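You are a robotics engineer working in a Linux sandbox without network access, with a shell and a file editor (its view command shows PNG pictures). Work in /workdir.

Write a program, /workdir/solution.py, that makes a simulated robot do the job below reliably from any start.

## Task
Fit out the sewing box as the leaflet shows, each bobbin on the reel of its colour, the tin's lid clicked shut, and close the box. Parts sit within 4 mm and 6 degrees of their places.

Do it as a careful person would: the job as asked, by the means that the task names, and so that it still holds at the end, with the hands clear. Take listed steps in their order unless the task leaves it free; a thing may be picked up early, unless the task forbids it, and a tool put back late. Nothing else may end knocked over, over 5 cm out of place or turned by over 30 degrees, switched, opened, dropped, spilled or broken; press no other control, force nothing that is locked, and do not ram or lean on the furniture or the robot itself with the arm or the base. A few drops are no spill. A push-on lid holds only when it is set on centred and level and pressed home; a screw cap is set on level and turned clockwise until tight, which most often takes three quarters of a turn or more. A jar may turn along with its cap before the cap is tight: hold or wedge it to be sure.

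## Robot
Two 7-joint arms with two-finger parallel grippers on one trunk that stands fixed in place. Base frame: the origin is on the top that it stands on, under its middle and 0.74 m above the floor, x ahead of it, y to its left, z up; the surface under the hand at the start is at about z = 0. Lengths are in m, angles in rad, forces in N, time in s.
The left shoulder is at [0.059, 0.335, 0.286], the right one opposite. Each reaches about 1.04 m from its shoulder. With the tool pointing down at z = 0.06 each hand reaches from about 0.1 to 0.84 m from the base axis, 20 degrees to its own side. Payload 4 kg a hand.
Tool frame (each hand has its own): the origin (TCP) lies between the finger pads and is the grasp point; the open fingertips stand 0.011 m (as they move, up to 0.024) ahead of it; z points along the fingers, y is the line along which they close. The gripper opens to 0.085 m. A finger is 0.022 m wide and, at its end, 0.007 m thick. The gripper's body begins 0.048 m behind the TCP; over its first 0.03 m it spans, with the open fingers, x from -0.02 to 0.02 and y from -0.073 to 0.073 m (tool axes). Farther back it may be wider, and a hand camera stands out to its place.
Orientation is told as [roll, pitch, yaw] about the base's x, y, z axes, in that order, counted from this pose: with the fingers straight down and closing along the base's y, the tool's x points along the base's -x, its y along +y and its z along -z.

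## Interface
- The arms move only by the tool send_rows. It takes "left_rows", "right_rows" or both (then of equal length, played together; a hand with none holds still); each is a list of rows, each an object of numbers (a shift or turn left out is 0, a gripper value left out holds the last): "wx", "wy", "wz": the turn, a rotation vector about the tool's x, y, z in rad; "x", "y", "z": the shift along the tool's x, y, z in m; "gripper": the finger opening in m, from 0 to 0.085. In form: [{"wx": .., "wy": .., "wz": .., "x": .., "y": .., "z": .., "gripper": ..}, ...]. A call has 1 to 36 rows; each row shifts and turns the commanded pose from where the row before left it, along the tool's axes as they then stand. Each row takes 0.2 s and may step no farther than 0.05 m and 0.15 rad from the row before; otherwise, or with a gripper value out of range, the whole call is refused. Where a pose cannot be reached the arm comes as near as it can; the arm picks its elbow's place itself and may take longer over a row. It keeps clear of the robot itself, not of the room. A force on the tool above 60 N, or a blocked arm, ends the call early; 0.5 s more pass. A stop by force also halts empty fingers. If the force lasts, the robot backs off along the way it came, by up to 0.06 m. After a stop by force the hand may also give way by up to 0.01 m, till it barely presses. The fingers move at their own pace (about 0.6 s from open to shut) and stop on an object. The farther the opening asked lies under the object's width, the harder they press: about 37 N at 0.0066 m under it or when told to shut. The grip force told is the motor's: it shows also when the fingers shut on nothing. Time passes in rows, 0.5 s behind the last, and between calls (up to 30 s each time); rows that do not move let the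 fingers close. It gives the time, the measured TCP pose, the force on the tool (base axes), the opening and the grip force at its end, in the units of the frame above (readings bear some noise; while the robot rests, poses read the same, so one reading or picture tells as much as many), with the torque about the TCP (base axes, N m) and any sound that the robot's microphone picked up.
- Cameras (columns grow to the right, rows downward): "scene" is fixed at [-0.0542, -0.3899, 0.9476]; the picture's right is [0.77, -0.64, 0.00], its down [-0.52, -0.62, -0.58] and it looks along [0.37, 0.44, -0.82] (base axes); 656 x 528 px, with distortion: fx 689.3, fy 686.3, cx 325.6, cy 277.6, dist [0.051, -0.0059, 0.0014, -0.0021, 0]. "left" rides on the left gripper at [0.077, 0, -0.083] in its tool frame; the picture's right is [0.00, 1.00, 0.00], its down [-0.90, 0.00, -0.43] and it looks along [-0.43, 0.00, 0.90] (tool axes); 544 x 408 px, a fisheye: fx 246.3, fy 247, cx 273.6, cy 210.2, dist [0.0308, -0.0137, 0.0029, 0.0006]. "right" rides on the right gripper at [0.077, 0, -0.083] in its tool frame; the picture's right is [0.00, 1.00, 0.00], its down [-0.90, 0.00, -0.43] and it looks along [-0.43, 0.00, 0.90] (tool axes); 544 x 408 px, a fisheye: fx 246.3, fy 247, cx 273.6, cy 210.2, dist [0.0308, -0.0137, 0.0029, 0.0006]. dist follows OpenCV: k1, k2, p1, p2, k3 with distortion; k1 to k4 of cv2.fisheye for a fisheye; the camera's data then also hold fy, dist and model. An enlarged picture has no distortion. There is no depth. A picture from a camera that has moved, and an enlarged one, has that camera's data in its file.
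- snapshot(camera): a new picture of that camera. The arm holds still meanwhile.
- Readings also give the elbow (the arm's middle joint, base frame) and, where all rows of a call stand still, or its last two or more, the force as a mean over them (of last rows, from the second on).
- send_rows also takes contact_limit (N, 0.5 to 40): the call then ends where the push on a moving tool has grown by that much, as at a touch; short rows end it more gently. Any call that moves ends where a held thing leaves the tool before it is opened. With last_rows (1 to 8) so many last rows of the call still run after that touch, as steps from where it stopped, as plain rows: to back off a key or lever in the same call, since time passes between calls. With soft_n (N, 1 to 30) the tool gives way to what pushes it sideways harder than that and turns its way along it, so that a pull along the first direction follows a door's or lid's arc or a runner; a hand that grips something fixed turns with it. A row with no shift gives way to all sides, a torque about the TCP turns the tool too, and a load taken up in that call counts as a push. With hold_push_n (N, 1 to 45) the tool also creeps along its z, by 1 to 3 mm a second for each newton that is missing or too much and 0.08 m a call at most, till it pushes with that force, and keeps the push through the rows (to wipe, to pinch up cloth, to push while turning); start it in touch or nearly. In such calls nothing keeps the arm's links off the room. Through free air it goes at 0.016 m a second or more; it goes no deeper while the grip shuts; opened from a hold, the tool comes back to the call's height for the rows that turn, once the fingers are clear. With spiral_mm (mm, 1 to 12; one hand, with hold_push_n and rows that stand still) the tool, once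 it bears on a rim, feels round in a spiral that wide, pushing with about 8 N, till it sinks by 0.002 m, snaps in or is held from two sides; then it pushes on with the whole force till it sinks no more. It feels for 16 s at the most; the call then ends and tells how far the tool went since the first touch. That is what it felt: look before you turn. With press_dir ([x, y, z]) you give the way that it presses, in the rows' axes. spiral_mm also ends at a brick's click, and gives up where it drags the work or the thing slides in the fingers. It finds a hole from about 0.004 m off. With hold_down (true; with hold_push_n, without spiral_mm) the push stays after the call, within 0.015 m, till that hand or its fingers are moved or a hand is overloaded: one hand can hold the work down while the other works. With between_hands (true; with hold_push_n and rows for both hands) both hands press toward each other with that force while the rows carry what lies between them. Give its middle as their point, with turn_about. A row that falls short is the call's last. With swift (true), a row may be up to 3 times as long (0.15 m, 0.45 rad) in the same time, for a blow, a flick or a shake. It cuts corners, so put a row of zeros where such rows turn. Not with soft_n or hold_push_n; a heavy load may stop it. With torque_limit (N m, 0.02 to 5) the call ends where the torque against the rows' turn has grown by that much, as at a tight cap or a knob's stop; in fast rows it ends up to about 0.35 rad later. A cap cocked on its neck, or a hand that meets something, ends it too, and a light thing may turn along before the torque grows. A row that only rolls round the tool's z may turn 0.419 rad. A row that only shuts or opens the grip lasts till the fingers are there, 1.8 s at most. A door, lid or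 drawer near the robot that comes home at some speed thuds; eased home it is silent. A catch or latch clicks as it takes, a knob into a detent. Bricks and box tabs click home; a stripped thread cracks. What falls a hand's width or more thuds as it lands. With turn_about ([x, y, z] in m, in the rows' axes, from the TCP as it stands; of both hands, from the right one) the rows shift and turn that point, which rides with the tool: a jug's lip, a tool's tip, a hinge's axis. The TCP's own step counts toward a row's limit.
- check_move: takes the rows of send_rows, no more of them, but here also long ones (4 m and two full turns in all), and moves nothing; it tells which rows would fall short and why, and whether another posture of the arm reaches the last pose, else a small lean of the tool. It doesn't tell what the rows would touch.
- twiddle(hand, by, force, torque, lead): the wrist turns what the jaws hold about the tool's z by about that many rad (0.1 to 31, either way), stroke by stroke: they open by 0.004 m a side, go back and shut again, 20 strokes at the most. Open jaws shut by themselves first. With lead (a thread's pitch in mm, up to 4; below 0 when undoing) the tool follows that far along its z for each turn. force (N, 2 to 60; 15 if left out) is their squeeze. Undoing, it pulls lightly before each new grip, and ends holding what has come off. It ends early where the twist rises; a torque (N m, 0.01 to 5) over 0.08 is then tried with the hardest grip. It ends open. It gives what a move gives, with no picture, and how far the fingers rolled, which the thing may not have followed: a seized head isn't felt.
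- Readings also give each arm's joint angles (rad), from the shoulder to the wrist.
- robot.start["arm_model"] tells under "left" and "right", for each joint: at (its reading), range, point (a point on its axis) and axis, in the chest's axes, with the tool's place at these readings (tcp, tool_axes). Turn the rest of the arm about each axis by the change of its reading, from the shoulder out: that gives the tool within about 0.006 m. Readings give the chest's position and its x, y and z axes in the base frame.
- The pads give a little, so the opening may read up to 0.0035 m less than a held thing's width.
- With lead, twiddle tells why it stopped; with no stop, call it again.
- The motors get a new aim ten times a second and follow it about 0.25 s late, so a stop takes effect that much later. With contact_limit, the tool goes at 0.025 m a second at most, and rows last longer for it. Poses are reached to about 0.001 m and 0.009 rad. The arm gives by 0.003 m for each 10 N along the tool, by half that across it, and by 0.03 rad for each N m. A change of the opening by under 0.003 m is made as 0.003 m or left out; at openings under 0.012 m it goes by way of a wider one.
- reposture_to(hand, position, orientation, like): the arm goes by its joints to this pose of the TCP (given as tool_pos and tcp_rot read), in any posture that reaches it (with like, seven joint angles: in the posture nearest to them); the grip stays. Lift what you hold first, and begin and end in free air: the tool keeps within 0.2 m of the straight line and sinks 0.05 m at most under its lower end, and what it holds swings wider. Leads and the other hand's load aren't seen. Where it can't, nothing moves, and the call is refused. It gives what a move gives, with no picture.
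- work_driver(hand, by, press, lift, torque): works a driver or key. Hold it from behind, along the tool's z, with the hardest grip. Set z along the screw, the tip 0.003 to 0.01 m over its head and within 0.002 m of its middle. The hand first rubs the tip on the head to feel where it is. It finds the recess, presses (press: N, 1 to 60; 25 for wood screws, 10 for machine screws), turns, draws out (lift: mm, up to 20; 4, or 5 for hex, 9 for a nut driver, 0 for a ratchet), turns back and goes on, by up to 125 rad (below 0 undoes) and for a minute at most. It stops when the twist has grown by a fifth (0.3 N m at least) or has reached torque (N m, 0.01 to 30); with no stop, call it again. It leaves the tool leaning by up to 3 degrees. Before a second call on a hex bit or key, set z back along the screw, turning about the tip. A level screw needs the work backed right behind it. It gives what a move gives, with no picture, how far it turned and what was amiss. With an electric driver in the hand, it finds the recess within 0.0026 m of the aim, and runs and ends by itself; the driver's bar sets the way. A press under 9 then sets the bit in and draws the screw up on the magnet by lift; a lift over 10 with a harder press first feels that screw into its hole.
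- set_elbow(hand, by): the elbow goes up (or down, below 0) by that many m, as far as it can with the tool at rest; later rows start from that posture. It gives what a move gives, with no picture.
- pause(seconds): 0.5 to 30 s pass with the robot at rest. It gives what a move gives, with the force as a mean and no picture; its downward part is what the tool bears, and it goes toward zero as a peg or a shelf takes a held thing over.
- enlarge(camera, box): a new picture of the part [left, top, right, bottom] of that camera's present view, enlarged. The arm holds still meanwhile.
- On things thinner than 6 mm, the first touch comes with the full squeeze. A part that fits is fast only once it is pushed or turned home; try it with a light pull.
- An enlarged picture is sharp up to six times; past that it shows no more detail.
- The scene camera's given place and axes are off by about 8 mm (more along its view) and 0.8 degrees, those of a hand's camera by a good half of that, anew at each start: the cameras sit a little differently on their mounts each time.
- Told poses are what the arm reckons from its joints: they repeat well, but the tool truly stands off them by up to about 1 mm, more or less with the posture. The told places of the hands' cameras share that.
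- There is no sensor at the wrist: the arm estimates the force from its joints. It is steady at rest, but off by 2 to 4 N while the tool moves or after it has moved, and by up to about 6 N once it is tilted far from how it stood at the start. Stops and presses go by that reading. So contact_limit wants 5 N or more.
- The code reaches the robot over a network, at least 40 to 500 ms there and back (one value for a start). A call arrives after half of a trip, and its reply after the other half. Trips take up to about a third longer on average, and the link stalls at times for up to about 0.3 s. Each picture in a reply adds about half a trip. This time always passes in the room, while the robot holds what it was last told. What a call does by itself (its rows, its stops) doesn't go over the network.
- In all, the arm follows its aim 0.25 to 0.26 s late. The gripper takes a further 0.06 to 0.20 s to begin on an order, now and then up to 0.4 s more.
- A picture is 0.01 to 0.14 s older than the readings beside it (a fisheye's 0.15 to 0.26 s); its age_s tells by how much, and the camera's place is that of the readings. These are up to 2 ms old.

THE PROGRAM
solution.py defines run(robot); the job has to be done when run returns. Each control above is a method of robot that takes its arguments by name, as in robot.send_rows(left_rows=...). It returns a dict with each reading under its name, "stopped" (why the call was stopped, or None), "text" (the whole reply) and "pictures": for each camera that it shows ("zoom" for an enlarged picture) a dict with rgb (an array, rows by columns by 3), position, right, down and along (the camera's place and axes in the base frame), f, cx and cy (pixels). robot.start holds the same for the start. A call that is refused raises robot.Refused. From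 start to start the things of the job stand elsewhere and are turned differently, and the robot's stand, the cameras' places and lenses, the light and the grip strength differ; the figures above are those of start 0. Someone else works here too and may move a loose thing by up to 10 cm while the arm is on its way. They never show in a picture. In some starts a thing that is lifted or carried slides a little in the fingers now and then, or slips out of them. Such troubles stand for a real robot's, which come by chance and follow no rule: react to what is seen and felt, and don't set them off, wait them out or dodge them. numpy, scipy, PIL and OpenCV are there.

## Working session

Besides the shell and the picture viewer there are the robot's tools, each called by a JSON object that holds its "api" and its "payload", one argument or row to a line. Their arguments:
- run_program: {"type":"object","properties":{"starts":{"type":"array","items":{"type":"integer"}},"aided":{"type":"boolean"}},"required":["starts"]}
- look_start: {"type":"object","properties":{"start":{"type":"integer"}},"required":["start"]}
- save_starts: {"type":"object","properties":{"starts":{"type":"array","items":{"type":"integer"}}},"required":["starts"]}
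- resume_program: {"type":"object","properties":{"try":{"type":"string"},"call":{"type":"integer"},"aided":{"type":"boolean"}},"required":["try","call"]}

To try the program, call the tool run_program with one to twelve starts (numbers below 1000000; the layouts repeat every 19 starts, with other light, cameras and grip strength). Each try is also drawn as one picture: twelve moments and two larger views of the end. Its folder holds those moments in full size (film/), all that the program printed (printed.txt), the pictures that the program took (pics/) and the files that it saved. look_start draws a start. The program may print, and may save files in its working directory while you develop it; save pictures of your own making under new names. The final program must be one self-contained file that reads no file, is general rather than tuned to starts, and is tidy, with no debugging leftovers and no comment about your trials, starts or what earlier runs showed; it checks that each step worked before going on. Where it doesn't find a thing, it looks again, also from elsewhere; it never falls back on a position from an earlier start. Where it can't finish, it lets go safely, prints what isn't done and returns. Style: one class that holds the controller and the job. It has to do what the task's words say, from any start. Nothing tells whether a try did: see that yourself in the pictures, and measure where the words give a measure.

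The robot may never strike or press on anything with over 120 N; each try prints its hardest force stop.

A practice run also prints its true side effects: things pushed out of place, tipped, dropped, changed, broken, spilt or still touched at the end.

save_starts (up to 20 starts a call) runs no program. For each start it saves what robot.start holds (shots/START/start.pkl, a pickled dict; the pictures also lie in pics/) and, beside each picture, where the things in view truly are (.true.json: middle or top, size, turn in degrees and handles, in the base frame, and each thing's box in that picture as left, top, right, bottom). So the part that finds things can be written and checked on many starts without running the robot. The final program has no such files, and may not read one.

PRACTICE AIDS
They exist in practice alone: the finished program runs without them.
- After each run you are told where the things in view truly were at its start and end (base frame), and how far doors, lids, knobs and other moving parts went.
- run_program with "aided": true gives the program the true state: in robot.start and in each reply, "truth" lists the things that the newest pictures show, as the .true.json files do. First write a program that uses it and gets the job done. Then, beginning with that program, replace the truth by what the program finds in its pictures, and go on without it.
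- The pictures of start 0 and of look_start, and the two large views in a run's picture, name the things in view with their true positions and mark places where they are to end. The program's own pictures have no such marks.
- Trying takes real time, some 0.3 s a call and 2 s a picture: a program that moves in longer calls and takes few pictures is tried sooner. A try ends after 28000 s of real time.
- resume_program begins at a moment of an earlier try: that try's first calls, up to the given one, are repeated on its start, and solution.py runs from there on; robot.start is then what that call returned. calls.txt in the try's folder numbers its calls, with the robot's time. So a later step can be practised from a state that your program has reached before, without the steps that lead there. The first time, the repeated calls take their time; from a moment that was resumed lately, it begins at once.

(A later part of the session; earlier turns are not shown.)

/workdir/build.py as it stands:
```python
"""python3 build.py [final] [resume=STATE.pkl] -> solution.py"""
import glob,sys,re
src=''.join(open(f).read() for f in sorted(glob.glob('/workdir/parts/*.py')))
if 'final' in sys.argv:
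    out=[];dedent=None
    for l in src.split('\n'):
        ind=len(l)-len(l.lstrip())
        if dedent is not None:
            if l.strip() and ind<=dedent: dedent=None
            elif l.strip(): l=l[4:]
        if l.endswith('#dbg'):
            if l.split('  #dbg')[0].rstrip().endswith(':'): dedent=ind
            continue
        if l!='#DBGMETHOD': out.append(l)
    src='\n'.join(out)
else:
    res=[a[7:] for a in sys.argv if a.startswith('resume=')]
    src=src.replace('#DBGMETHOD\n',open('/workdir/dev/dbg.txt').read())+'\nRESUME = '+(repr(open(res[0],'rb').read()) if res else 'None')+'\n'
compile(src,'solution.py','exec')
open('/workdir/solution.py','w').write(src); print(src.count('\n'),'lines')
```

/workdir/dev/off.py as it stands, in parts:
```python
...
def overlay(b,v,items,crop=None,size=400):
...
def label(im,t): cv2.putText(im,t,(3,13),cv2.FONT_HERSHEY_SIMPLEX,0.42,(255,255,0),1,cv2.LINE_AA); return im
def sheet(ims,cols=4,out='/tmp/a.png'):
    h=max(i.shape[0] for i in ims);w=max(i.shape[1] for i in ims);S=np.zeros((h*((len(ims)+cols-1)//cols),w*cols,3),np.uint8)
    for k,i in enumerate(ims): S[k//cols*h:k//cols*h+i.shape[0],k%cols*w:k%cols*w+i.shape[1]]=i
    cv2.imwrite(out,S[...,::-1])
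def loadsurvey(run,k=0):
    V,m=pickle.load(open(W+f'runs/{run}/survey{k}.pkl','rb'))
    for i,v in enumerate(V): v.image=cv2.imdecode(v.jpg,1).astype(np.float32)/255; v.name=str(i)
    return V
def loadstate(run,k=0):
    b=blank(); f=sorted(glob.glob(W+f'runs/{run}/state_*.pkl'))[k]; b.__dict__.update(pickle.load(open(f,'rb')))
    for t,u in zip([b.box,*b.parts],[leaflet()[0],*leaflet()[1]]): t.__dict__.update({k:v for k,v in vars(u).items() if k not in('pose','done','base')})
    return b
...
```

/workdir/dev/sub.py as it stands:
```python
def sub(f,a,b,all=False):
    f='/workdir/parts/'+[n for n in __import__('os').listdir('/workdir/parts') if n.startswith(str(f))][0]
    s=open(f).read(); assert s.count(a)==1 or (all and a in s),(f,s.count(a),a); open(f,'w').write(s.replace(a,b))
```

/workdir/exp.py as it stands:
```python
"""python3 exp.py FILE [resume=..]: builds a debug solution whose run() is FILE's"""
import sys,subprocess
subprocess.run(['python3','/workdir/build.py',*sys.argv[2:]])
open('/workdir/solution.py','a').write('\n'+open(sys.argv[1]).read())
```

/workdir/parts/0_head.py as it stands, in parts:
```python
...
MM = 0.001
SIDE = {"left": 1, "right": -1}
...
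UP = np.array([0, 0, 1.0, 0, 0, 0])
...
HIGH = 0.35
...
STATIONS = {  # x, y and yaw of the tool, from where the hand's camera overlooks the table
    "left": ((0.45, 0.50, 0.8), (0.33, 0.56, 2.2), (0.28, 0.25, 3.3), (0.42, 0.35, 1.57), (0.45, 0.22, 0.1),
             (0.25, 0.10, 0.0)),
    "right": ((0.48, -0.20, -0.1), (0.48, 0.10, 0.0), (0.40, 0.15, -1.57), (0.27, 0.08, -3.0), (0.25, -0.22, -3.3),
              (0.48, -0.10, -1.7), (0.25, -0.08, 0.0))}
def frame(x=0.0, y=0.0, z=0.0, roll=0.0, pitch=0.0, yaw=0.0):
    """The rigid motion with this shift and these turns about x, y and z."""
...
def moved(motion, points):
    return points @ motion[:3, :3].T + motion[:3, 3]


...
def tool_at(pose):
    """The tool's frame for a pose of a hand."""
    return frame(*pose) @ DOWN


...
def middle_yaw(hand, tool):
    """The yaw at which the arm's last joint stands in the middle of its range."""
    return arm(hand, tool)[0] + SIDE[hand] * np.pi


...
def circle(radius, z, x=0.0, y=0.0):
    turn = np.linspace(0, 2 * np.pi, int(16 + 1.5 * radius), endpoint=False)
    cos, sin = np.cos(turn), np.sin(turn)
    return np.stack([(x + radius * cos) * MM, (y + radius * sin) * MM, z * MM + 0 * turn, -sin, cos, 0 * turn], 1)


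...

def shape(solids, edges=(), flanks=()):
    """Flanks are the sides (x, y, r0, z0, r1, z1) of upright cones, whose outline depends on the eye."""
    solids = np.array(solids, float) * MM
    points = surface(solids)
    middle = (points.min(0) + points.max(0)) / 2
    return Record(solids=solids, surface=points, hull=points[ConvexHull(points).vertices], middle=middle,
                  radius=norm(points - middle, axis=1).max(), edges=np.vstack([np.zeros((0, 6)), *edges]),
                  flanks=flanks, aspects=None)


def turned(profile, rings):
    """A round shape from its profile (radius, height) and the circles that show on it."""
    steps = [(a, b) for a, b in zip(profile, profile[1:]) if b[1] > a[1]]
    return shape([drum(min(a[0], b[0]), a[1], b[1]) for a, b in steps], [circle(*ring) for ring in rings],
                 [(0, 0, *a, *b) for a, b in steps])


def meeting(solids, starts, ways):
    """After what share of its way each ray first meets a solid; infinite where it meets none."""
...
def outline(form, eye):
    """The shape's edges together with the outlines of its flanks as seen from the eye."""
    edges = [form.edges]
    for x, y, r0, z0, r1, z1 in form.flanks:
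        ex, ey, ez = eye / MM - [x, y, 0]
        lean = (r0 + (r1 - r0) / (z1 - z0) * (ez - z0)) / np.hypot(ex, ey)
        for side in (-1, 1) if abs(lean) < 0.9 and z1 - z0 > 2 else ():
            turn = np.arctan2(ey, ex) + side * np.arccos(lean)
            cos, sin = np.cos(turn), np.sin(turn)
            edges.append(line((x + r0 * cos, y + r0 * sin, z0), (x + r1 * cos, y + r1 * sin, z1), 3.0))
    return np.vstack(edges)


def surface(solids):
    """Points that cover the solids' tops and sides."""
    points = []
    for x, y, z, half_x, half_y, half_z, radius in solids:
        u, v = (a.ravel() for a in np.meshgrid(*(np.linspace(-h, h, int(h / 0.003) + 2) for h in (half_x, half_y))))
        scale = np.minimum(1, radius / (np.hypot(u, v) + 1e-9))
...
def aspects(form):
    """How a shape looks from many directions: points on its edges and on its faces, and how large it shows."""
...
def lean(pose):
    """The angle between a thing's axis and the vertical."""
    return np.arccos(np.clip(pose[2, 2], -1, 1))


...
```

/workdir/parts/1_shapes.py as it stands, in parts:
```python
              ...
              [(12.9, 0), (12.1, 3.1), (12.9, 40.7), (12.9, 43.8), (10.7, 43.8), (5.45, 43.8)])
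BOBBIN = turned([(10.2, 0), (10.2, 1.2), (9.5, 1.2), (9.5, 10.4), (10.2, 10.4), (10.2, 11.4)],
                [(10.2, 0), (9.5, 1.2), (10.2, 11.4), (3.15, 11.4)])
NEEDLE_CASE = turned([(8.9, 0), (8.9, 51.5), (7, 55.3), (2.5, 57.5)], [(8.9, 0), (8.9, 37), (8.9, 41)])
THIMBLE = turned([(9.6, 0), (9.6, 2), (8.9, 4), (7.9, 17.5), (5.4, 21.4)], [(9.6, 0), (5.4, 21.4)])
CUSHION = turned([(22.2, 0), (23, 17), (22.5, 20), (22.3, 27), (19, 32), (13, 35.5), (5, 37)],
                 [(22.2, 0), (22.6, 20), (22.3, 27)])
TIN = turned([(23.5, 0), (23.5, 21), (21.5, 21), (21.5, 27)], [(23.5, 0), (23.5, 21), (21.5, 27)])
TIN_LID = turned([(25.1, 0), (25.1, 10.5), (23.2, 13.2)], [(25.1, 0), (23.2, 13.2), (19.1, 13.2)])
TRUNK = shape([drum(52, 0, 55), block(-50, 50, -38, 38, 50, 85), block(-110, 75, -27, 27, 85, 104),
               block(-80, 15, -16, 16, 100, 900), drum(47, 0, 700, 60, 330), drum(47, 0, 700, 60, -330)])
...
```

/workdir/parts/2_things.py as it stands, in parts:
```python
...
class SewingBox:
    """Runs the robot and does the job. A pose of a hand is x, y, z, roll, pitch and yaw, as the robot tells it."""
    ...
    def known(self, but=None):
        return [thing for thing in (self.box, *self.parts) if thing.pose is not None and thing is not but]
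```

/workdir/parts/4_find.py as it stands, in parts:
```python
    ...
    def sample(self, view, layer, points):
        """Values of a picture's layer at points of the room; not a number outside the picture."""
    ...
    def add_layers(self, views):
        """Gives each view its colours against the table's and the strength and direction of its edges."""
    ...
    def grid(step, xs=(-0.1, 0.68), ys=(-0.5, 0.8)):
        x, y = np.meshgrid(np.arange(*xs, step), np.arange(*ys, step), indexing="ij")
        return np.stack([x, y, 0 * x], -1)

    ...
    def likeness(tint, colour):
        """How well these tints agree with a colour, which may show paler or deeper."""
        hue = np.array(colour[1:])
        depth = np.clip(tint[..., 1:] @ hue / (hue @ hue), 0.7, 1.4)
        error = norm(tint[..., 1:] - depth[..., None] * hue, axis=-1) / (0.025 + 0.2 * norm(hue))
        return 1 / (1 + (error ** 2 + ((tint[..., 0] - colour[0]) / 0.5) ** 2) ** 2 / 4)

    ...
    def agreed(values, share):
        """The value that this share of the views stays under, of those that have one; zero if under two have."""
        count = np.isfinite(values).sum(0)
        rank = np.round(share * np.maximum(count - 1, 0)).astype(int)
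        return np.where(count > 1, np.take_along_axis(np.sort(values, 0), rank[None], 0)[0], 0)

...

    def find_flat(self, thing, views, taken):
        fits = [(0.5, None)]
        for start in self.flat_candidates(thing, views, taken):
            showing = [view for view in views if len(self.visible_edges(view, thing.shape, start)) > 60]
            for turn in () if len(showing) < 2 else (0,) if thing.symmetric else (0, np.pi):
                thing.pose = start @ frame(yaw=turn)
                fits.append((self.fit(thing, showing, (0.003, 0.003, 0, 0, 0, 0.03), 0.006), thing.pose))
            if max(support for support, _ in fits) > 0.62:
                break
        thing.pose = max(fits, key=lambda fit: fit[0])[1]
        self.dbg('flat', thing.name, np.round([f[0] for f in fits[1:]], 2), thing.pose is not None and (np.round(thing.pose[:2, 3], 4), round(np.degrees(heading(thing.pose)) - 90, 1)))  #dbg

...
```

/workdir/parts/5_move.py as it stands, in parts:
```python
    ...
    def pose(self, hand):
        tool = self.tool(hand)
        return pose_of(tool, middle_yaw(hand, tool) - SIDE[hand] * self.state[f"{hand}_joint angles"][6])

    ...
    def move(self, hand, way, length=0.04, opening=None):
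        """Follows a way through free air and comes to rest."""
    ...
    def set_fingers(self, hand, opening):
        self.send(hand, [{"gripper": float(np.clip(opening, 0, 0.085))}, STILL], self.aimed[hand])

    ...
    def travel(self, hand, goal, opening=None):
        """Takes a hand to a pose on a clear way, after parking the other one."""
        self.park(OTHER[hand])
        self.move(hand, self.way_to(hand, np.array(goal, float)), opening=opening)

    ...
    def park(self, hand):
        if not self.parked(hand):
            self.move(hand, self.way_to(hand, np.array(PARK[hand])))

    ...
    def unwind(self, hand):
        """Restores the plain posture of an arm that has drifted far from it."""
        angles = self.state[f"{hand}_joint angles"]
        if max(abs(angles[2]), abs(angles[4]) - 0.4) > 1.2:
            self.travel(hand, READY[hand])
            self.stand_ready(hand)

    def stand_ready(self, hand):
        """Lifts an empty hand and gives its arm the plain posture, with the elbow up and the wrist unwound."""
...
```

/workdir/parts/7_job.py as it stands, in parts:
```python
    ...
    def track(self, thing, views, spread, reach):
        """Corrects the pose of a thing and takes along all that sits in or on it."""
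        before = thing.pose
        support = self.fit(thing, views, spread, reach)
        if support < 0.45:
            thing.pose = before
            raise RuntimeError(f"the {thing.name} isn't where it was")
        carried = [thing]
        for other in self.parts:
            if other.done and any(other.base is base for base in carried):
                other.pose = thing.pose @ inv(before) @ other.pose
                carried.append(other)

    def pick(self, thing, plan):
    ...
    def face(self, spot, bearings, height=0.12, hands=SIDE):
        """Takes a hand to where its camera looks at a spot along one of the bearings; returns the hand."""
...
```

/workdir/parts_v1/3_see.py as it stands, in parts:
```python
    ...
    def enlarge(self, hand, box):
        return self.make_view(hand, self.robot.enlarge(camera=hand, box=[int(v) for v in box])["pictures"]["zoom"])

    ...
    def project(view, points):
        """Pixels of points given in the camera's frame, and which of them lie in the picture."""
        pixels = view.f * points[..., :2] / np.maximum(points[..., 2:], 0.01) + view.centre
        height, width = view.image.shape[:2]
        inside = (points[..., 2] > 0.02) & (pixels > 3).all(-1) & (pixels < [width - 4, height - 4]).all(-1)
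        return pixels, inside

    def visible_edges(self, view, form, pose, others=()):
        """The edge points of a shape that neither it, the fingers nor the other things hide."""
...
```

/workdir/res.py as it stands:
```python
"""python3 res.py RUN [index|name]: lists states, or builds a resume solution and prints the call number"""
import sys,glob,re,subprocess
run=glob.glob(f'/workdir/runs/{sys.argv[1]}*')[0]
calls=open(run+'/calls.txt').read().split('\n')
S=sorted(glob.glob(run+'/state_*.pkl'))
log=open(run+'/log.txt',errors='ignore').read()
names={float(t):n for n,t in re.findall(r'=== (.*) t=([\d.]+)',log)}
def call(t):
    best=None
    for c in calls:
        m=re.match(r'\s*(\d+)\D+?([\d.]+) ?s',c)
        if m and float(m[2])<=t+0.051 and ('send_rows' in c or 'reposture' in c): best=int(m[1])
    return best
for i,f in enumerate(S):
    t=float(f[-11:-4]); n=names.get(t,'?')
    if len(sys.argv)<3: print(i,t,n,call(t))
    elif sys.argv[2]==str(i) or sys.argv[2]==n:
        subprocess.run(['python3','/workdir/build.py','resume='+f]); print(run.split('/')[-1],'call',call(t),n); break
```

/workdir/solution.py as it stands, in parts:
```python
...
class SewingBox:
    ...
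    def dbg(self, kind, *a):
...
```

View /tmp/a.png

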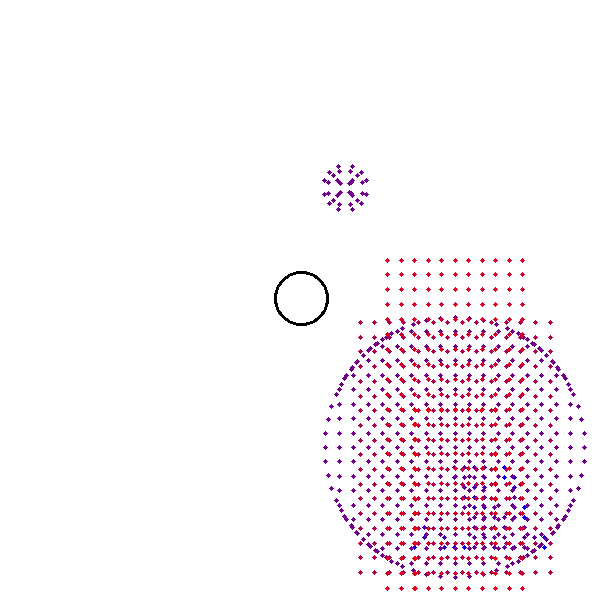

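```bash
cd /workdir && python3 - <<'E'
exec(open('dev/sub.py').read())
sub(0,'''def shape(solids, edges=(), flanks=()):
    """Flanks are the sides (x, y, r0, z0, r1, z1) of upright cones, whose outline depends on the eye."""''','''def shape(solids, edges=(), flanks=(), dome=None):
    """The outlines of upright cones' flanks (x, y, r0, z0, r1, z1) and of a dome (r, z0, z1) depend on the eye."""''')
sub(0,"flanks=flanks, aspects=None)","flanks=flanks, dome=dome, aspects=None)")
sub(0,'''def turned(profile, rings):''','''def turned(profile, rings, dome=None):''')
sub(0,"[(0, 0, *a, *b) for a, b in steps])","[(0, 0, *a, *b) for a, b in steps if not dome or a[1] < dome[1]], dome)")
sub(0,'''    """The shape's edges together with the outlines of its flanks as seen from the eye."""''','''    """The shape's edges together with the outlines of its round faces as seen from the eye."""''')
sub(0,'''(x + r1 * cos, y + r1 * sin, z1), 3.0))
''','''(x + r1 * cos, y + r1 * sin, z1), 3.0))
    if form.dome:
        radius, z0, z1 = form.dome
        scale = np.array([1, 1, (z1 - z0) / radius])
        sight = (eye - [0, 0, z0 * MM]) / scale
        ring = circle(radius, radius ** 2 * MM / norm(sight)).reshape(-1, 2, 3)
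        ring = (ring @ np.vstack([np.linalg.svd(sight[None])[2][1:], sight / norm(sight)]) * scale).reshape(-1, 6)
        edges.append(ring[ring[:, 2] > -0.1 * MM * radius] + z0 * MM * UP)
''')
sub(1,"""BOBBIN = turned([(10.2, 0), (10.2, 1.2), (9.5, 1.2), (9.5, 10.4), (10.2, 10.4), (10.2, 11.4)],
                [(10.2, 0), (9.5, 1.2), (10.2, 11.4), (3.15, 11.4)])
NEEDLE_CASE = turned([(8.9, 0), (8.9, 51.5), (7, 55.3), (2.5, 57.5)], [(8.9, 0), (8.9, 37), (8.9, 41)])
THIMBLE = turned([(9.6, 0), (9.6, 2), (8.9, 4), (7.9, 17.5), (5.4, 21.4)], [(9.6, 0), (5.4, 21.4)])
CUSHION = turned([(22.2, 0), (23, 17), (22.5, 20), (22.3, 27), (19, 32), (13, 35.5), (5, 37)],
                 [(22.2, 0), (22.6, 20), (22.3, 27)])
""","""BOBBIN = turned([(10, 0), (10, 1.4), (9.4, 1.4), (9.4, 10.2), (10, 10.2), (10, 11.3)],
                [(10, 0.3), (9.4, 1.4), (10, 11.3), (3.15, 11.3)])
NEEDLE_CASE = turned([(8.9, 0), (8.9, 51.5), (6, 55.3), (2, 57.3)], [(8.9, 0), (8.9, 37), (8.9, 41)], (8.9, 51.5, 57.5))
THIMBLE = turned([(9.6, 0), (9.6, 2), (8.9, 4), (7.9, 17.5), (5, 21.4)], [(9.6, 0), (5.4, 21.4)], (8, 17.5, 22.5))
CUSHION = turned([(22.2, 0), (23, 17), (22.5, 20), (22.3, 25), (18, 32), (11, 35.5), (3, 37)],
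                 [(22.2, 0), (22.6, 20)], (22.7, 25, 37.5))
""")
E
cat > /tmp/e1.py <<'E'
def run(robot):
    self=SewingBox(robot); self.dbg('resume')
    P={t.name:t for t in self.parts}
    todo=[('long divider',(0.33,0.33),(0.6,0)),('left short divider',(0.45,0.40),(-0.5,0)),('right short divider',(0.26,0.2),(0.4,0)),
          ('red reel',(0.3,0.0),(0,0.9)),('yellow reel',(0.33,0.25),(0,0.6)),('red bobbin',(0.24,-0.2),(0,1.0)),('needle case',(0.42,-0.02),(0,0.5)),
          ('thimble',(0.2,-0.1),(0,0.9)),('pincushion',(0.45,-0.18),(0,1.0)),('tin lid',(0.25,0.1),(0,0.8)),('green reel',(0.2,-0.02),(0,0.0)),('peg rail',(0.33,-0.12),(0.5,0))]
    for name,(x,y),(roll,pitch) in todo:
        t=P[name]
        try:
            plan=self.plan(t,t.pose)
            self.pick(t,plan); h=plan.hand
            p=np.r_[x,y,0.14,0,0,0]; p[5]=middle_yaw(h,tool_at(p))
            self.travel(h,p); p[3:5]=roll,pitch; p[2]=0.13; self.move(h,[p])
            self.held=None; self.set_fingers(h,0.085)
            p[3:5]=0; p[2]=0.22; self.move(h,[p])
            spot,views=t.pose[:3,3],[]; t.pose=None
            for bearing in (0, 1.57, 3.14, 4.71):
                hand = self.face(spot, bearing + np.array([-0.5, 0, 0.5]), 0.2)
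                views += [self.enlarge(hand, (left, 8, left + 260, 268)) for left in (22, 262) if hand]
            self.dbg('survey', views); self.dbg('part', name+f' {spot[0]:.3f} {spot[1]:.3f}')
        except (RuntimeError,AttributeError,robot.Refused) as e:
            print(name,e); self.held=None
            for h in SIDE: self.stand_ready(h)
    views=[]
    for hand, stations in STATIONS.items():
        self.unwind(hand)
        for x, y, yaw in stations:
            self.travel(hand, (x, y, HIGH, 0, 0, yaw), 0.085)
            views += [self.enlarge(hand, (left, 8, left + 260, 268)) for left in (22, 262)]
    self.dbg('survey', views); self.dbg('part','end')
    for h in SIDE: self.park(h)
E
python3 - <<'E'
exec(open('/workdir/dev/sub.py').read())
sub(7,"        if support < 0.45:","        if support < (0.45 if thing.plan else 0.28):")
E
python3 res.py 015_start9 | head -2; python3 exp.py /tmp/e1.py resume=$(ls runs/015_start9/state_*.pkl | head -1)
```

```text
0 105.5 long divider 61
1 170.8 left short divider 84
1393 lines
```

{"api": "resume_program", "payload": {
  "try": "015_start9",
  "call": 61
}}

```text
start 9: the program ran to its end; ended at 616 s after 320 calls; force stops 0; side effects: none; picture: runs/016_start9/film.png
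truly, at the start (base frame, m): sewing box middle [0.285, 0.185, 0.018], turned -90.0 degrees; long divider middle [0.493, 0.427, 0.026], turned -101.0 degrees; short divider middle [0.46, 0.434, 0.026], turned -101.0 degrees; short divider middle [0.426, 0.44, 0.026], turned -101.0 degrees; peg rail middle [0.318, -0.099, 0.034], turned -86.0 degrees; cotton reel middle [0.46, 0.036, 0.022], turned -25.0 degrees; full bobbin middle [0.216, -0.214, 0.006], turned -70.0 degrees; cotton reel middle [0.125, 0.174, 0.022], turned -173.0 degrees; full bobbin middle [0.141, 0.017, 0.006], turned 54.0 degrees; cotton reel middle [0.174, -0.052, 0.022], turned 29.0 degrees; full bobbin middle [0.465, 0.1, 0.006], turned -53.0 degrees; cotton reel middle [0.444, 0.198, 0.022], turned -126.0 degrees; full bobbin middle [0.151, 0.115, 0.006], turned 95.0 degrees; cotton reel middle [0.417, -0.06, 0.022], turned 84.0 degrees; full bobbin middle [0.022, -0.171, 0.006], turned -83.0 degrees; felt pincushion middle [0.539, -0.094, 0.018], turned 22.0 degrees
truly, at the end (base frame, m): sewing box middle [0.285, 0.185, 0.018], turned -90.0 degrees; long divider middle [0.332, 0.354, 0.003], turned 169.0 degrees; short divider middle [0.258, 0.128, 0.011], turned 124.0 degrees; short divider middle [0.397, 0.459, 0.015], turned -167.0 degrees; peg rail middle [0.357, -0.146, 0.034], turned -154.0 degrees; cotton reel middle [0.124, 0.035, 0.013], turned -19.0 degrees; full bobbin middle [0.259, -0.261, 0.006], turned 36.0 degrees; cotton reel middle [0.132, 0.252, 0.022], turned -172.0 degrees; full bobbin middle [0.093, 0.034, 0.006], turned 6.0 degrees; cotton reel middle [0.255, 0.036, 0.022], turned 143.0 degrees; full bobbin middle [0.465, 0.1, 0.006], turned -53.0 degrees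; cotton reel middle [0.444, 0.198, 0.022], turned -126.0 degrees; full bobbin middle [0.151, 0.115, 0.006], turned 95.0 degrees; cotton reel middle [0.421, -0.053, 0.022], turned 88.0 degrees; full bobbin middle [0.022, -0.171, 0.006], turned -83.0 degrees; felt pincushion middle [0.538, -0.237, 0.022], turned 72.0 degrees
yellow reel the grip on the yellow reel has failed
```

```bash
cd /workdir && ls runs/016_start9/film runs/016_start9/*.pkl | tr '\n' ' '; grep "===" runs/016_start9/log.txt; python3 - <<'E'
exec(open('/workdir/dev/off.py').read())
V=loadsurvey('016_start9',11)
ims=[]
for i in (8,9,10,11,12,13,14,15,22,23,24,25):
    im=(np.clip(V[i].image*200/np.percentile(V[i].image,95),0,255)).astype(np.uint8)[::-1,::-1]
    ims.append(label(np.ascontiguousarray(cv2.resize(im,(420,420))),f'{i}'))
sheet(ims,4)
E
```

```text
runs/016_start9/state_00140.4.pkl runs/016_start9/state_00180.6.pkl runs/016_start9/state_00214.0.pkl runs/016_start9/state_00252.9.pkl runs/016_start9/state_00328.9.pkl runs/016_start9/state_00368.1.pkl runs/016_start9/state_00412.0.pkl runs/016_start9/state_00447.2.pkl runs/016_start9/state_00485.0.pkl runs/016_start9/state_00523.8.pkl runs/016_start9/state_00561.1.pkl runs/016_start9/state_00612.1.pkl runs/016_start9/survey0.pkl runs/016_start9/survey1.pkl runs/016_start9/survey10.pkl runs/016_start9/survey11.pkl runs/016_start9/survey2.pkl runs/016_start9/survey3.pkl runs/016_start9/survey4.pkl runs/016_start9/survey5.pkl runs/016_start9/survey6.pkl runs/016_start9/survey7.pkl runs/016_start9/survey8.pkl runs/016_start9/survey9.pkl  runs/016_start9/film: 00_0s.png 01_34s.png 02_60s.png 03_93s.png 04_120s.png 05_157s.png 06_204s.png 07_259s.png 08_323s.png 09_406s.png 10_508s.png 11_616s.png === long divider 0.331 0.305 t=140.4 real=27
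=== left short divider 0.447 0.421 t=180.6 real=56
=== right short divider 0.250 0.186 t=214.0 real=80
=== red reel 0.315 -0.019 t=252.9 real=113
=== red bobbin 0.248 -0.221 t=328.9 real=160
=== needle case 0.437 -0.036 t=368.1 real=191
=== thimble 0.207 -0.119 t=412.0 real=223
=== pincushion 0.464 -0.175 t=447.2 real=249
=== tin lid 0.258 0.114 t=485.0 real=284
=== green reel 0.201 -0.019 t=523.8 real=311
=== peg rail 0.348 -0.143 t=561.1 real=340
=== end t=612.1 real=387
```

View /tmp/a.png

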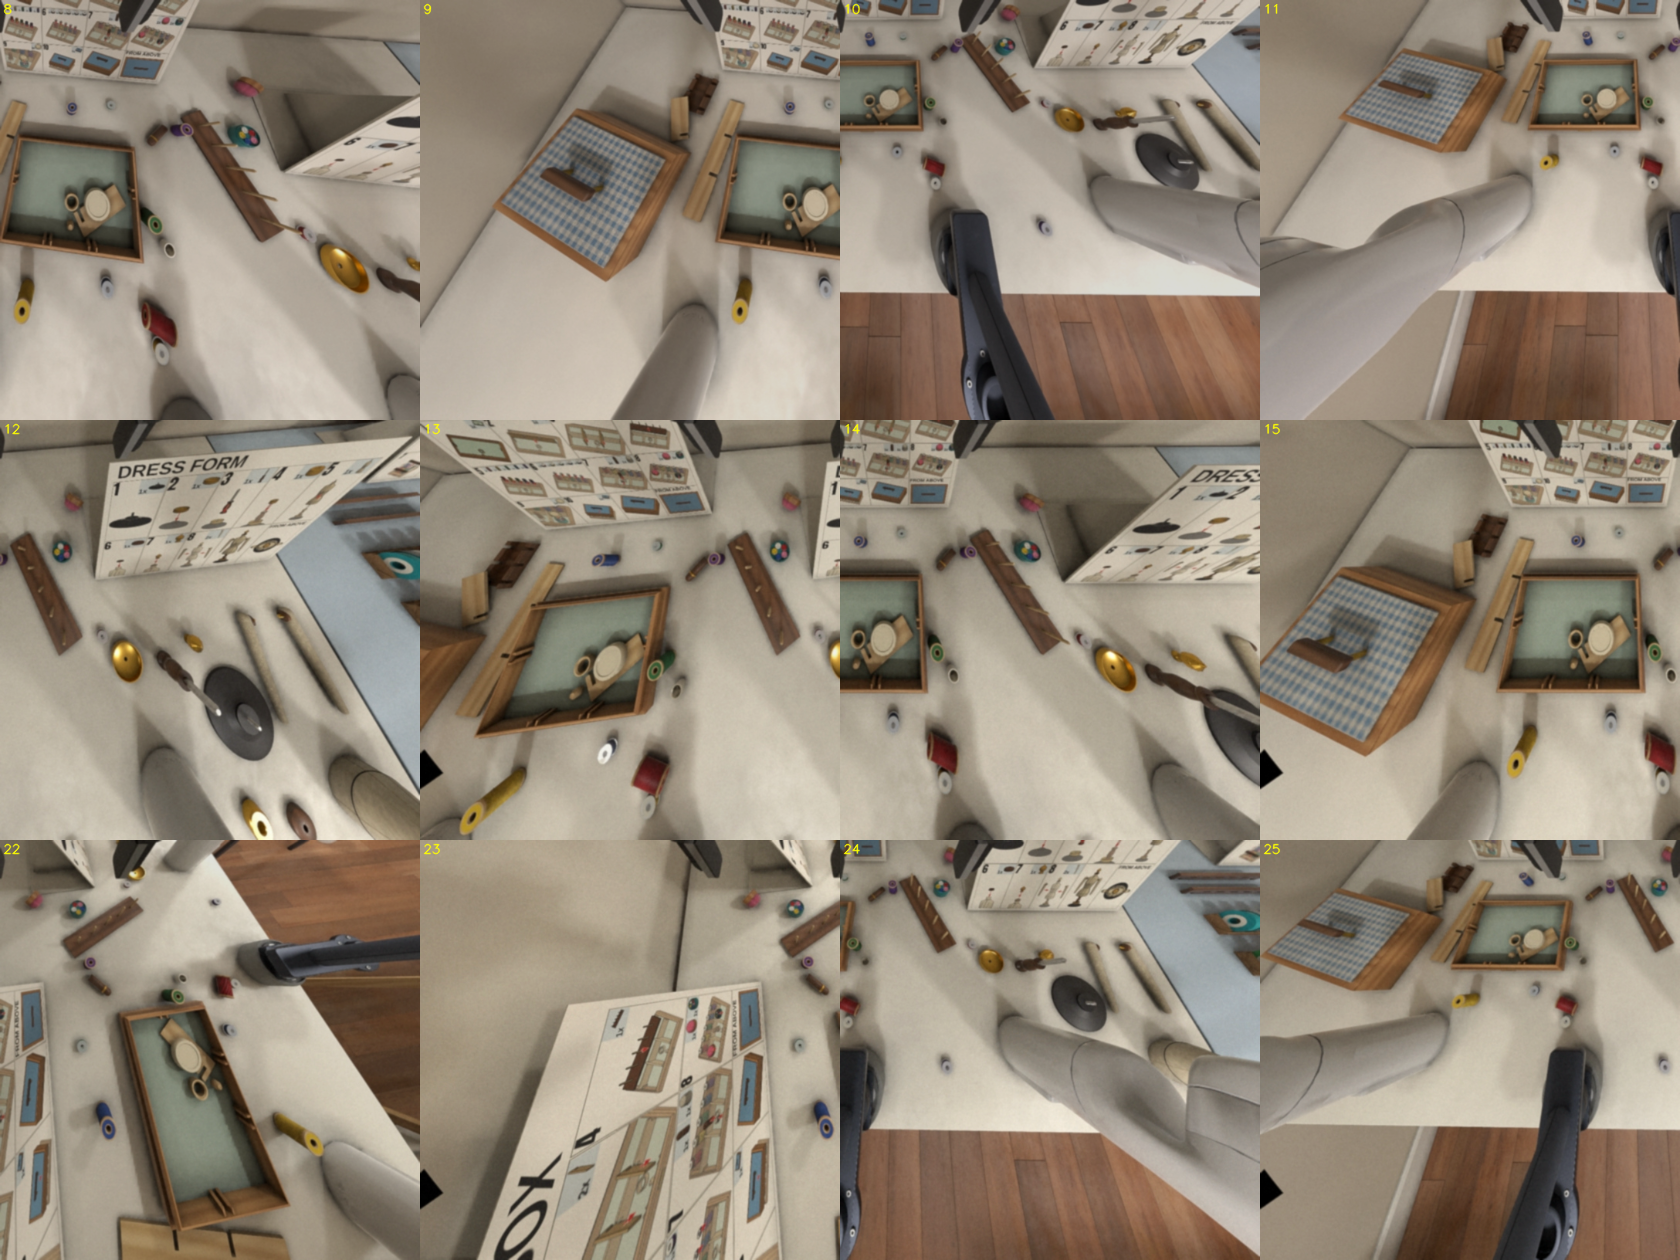

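```bash
cd /workdir && python3 - <<'E'
exec(open('dev/sub.py').read())
sub(4,'''    def find_flat(self, thing, views, taken):''','''    def add_backdrop(self, views, but=None):
        """Notes in each view how far off the known things are and how well they explain its colours."""
        for view in views:
            camera, size = self.camera(view), view.image.shape[1::-1]
            tint = view.tint[2::4, 2::4]
            pixels = np.dstack(np.meshgrid(np.arange(2, size[0], 4), np.arange(2, size[1], 4)))
            rays = np.dstack([(pixels - view.centre) / view.f, np.ones(tint.shape[:2])]) @ camera[:3, :3].T
            depth, explained = np.full(tint.shape[:2], 9.0), np.zeros(tint.shape[:2])
            for form, pose, coats in [(TRUNK, np.eye(4), {}), *((o.shape, o.pose, o.coats) for o in self.known(but))]:
                eye, ways = moved(inv(pose), camera[:3, 3]), rays @ pose[:3, :3]
                near = norm(np.cross(ways, form.middle - eye), axis=2) < form.radius * norm(ways, axis=2)
                reach = np.full(depth.shape, np.inf)
                reach[near] = meeting(form.solids, eye, ways[near])
                front = reach < depth
                depth[front] = reach[front]
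                explained[front] = np.max([0 * reach[front], *(self.likeness(tint[front], c) for c in coats.values())], 0)
            view.depth, view.explained = (cv2.resize(np.float32(layer), size, interpolation=cv2.INTER_NEAREST)
                                          for layer in (depth, explained))

    def clues(self, thing, views, blur=0.0):
        """For each view the edges and the colours that speak for a thing."""
        found = []
        for view in views:
            colours = np.dstack([self.likeness(view.tint, c) * (1 - 0.8 * view.explained) for c in thing.coats.values()])
            slant = ndimage.gaussian_filter(view.slant, blur) * (1 + 0.3 * blur)
            found.append(Record(view=view, camera=np.float32(inv(self.camera(view))), slant=slant, colours=colours))
        return found

    def scores(self, thing, clues, poses):
        """How well a thing in each of these poses agrees with the pictures, by its edges and by its colours."""
        form, looks = thing.shape, aspects(thing.shape)
        count = looks.along.shape[1]
        coat = np.searchsorted(list(thing.coats), looks.points[:, count:, 2] / MM + 0.1).clip(1) - 1
        edges, colours = np.full((2, len(clues), len(poses)), np.nan)
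        for index, clue in enumerate(clues):
            view, local = clue.view, clue.camera @ np.float32(poses)
            middles = local[:, :3, :3] @ np.float32(form.middle) + local[:, :3, 3]
            seen = self.project(view, middles)[1]
            local, turns = local[seen], local[seen, :3, :3].transpose(0, 2, 1)
            sight = (-np.einsum("nij,nj->ni", turns, middles[seen]) @ looks.sights.T).argmax(1)
            points, along = looks.points[sight] @ turns + local[:, None, :3, 3], looks.along[sight] @ turns
            pixels, inside = self.project(view, points)
            column, row = (np.where(inside, pixels[..., k] + 0.5, 0).astype(int) for k in (0, 1))
            free = inside & (points[..., 2] < view.depth[row, column] + 0.004)
            way = along[..., :2] * points[:, :count, 2:] - points[:, :count, :2] * along[..., 2:]
            way = way[..., 0] - 1j * way[..., 1]
            edge = -(clue.slant[row[:, :count], column[:, :count]] * way ** 2).real / (abs(way) ** 2 + 1e-12)
            colour = clue.colours[row[:, count:], column[:, count:], coat[sight]]
            for values, found, shown in ((edge, edges, free[:, :count]), (colour, colours, free[:, count:])):
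                share = shown.mean(1)
                found[index, seen] = np.where(free.mean(1) > 0.4, (values * shown).mean(1) / (0.8 * share + 0.2), np.nan)
        return self.agreed(edges, 0.5).clip(0), self.agreed(colours, 0.4)

    def search(self, thing, views, cells, tumbled=True):
        """The likeliest poses of a thing with its middle near one of the cells, each with its score.

        Random guesses (x, y, lift, pitch, slope, yaw) are bred over some rounds, apart for each spot.
        """
        form, random = thing.shape, np.random.default_rng(0)
        sharp, soft = self.clues(thing, views), self.clues(thing, views, 2.0)
        promise = self.agreed(np.array([self.sample(clue.view, ndimage.gaussian_filter(clue.colours.max(2), 2) * np.minimum(
            ndimage.gaussian_filter(abs(clue.view.slant) ** 2, 7), 0.15), cells) for clue in sharp]), 0.3) ** 2 + 1e-12
        spots = cells[random.choice(len(cells), 15000, p=promise / promise.sum())]
        pitch = np.pi / 2 * random.choice([0, 0, 1, -1, 1, -1, 2], len(spots)) * tumbled
        pitch += random.uniform(-0.8, 0.8, len(spots)) * (random.random(len(spots)) < 0.2 * tumbled)
        lift = (spots[:, 2] - form.middle[2]) * (random.random(len(spots)) < 0.4 * tumbled)
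        guesses = np.c_[spots[:, :2], lift, pitch, 0 * pitch, random.uniform(0, 2 * np.pi, len(spots))]
        corners = form.hull[::len(form.hull) // 60 + 1] - form.middle
        for step in np.geomspace(0.006, 0.0006, 14):
            guesses[:, 2] = guesses[:, 2].clip(0)
            poses = np.tile(np.eye(4), (len(guesses), 1, 1))
            poses[:, :3, :3] = Rotation.from_euler("yxz", guesses[:, 3:]).as_matrix()
            poses[:, :3, 3] = np.c_[guesses[:, :2], guesses[:, 2] - (poses[:, 2, :3] @ corners.T).min(1)]
            poses = poses @ frame(*-form.middle)
            edges, colours = self.scores(thing, soft if step > 0.002 else sharp, poses)
            score = (edges + 20 * step * colours) * np.sqrt(colours)
            order, groups = np.argsort(-score), []
            while len(order) and len(groups) < (24 if step > 0.003 else 6):
                near = norm(guesses[order, :2] - guesses[order[0], :2], axis=1) < 0.7 * form.radius
                groups.append(order[near][:12])
                order = order[~near]
            kept = guesses[np.concatenate(groups)]
            spread = np.r_[step, step, step * tumbled, step / form.radius * np.array(
                [tumbled * 1.5, tumbled * bool(thing.plan), 1.5])]
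            young = kept[random.integers(len(kept), size=1500)]
            guesses = np.vstack([kept, young + spread * random.normal(size=young.shape) * (random.random(young.shape) < 0.5)])
        return [(score[group[0]], poses[group[0]]) for group in groups]

    def find_flat(self, thing, views, taken):''')
E
cat > dev/t26.py <<'E'
exec(open('/workdir/dev/off.py').read())
np.set_printoptions(suppress=True,precision=3,linewidth=200)
run='016_start9'; ims=[]
names=[l[4:].split(' t=')[0].rsplit(' ',2) for l in open(W+f'runs/{run}/log.txt') if l.startswith('===')][:-1]
for k,(name,x,y) in enumerate(names):
    if len(sys.argv)>1 and str(k) not in sys.argv[1:]: continue
    b=loadstate(run,k); V=loadsurvey(run,k); b.add_layers(V); t=[p for p in b.parts if p.name==name][0]
    t0=time.time(); b.add_backdrop(V,t); t1=time.time()
    g=b.grid(0.004,(float(x)-0.22,float(x)+0.22),(float(y)-0.22,float(y)+0.22)).reshape(-1,3)
    cells=np.vstack([g+[0,0,z] for z in (0.006,0.02,0.04,0.06)])
    R=b.search(t,V,cells)
    print(name,f'{t1-t0:.1f}s {time.time()-t1:.1f}s',[(round(float(s),2),np.round(moved(p,t.shape.middle)*1000).astype(int).tolist(),round(float(lean(p)),2)) for s,p in R[:3]])
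    p=R[0][1]; best=sorted(V,key=lambda v:-len(b.visible_edges(v,t.shape,p,b.known())))
    for v in best[:2]: ims.append(label(overlay(b,v,[(t.shape,p,b.known())],crop=14,size=260),name))
sheet(ims,6)
E
python3 dev/t26.py
```

```text
long divider 0.6s 4.1s [(0.77, [334, 355, 4], 1.55), (0.58, [250, 369, 3], 1.59), (0.41, [418, 341, 3], 1.59)]
left short divider 0.5s 3.1s [(0.65, [396, 460, 21], 1.32), (0.58, [402, 341, 4], 1.55), (0.57, [312, 364, 29], 2.79)]
right short divider 0.5s 2.1s [(0.69, [350, 331, 38], 0.14), (0.68, [306, 339, 54], 2.98), (0.6, [258, 128, 10], 1.59)]
red reel 0.5s 3.2s [(0.63, [124, 34, 13], 1.56), (0.3, [133, 17, 54], 0.1), (0.25, [141, 41, 26], 0.38)]
red bobbin 0.4s 3.0s [(0.64, [433, -279, 62], 2.87), (0.55, [45, -167, 58], 2.99), (0.54, [260, -259, 8], 2.94)]
needle case 0.3s 2.1s [(0.52, [404, -3, 8], 1.57), (0.43, [558, 168, 34], 0.2), (0.35, [546, 129, 31], 0.27)]
thimble 0.4s 2.3s [(0.63, [429, -281, 13], 1.29), (0.59, [420, -276, 16], 1.34), (0.57, [410, -263, 53], 1.31)]
pincushion 0.3s 2.5s [(0.59, [550, -221, 57], 0.0), (0.5, [540, -239, 19], 0.0), (0.38, [556, -251, 17], 1.47)]
tin lid 0.4s 2.3s [(0.87, [266, 138, 13], 3.04), (0.6, [377, 166, 77], 1.75), (0.57, [388, 100, 23], 1.54)]
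green reel 0.3s 2.9s [(0.64, [256, 37, 22], 3.14), (0.39, [255, 55, 24], 0.85), (0.25, [242, 25, 29], 2.44)]
peg rail 0.3s 3.1s [(0.79, [357, -147, 34], 0.01), (0.58, [438, -107, 35], 0.01), (0.49, [275, -184, 36], 0.02)]
```

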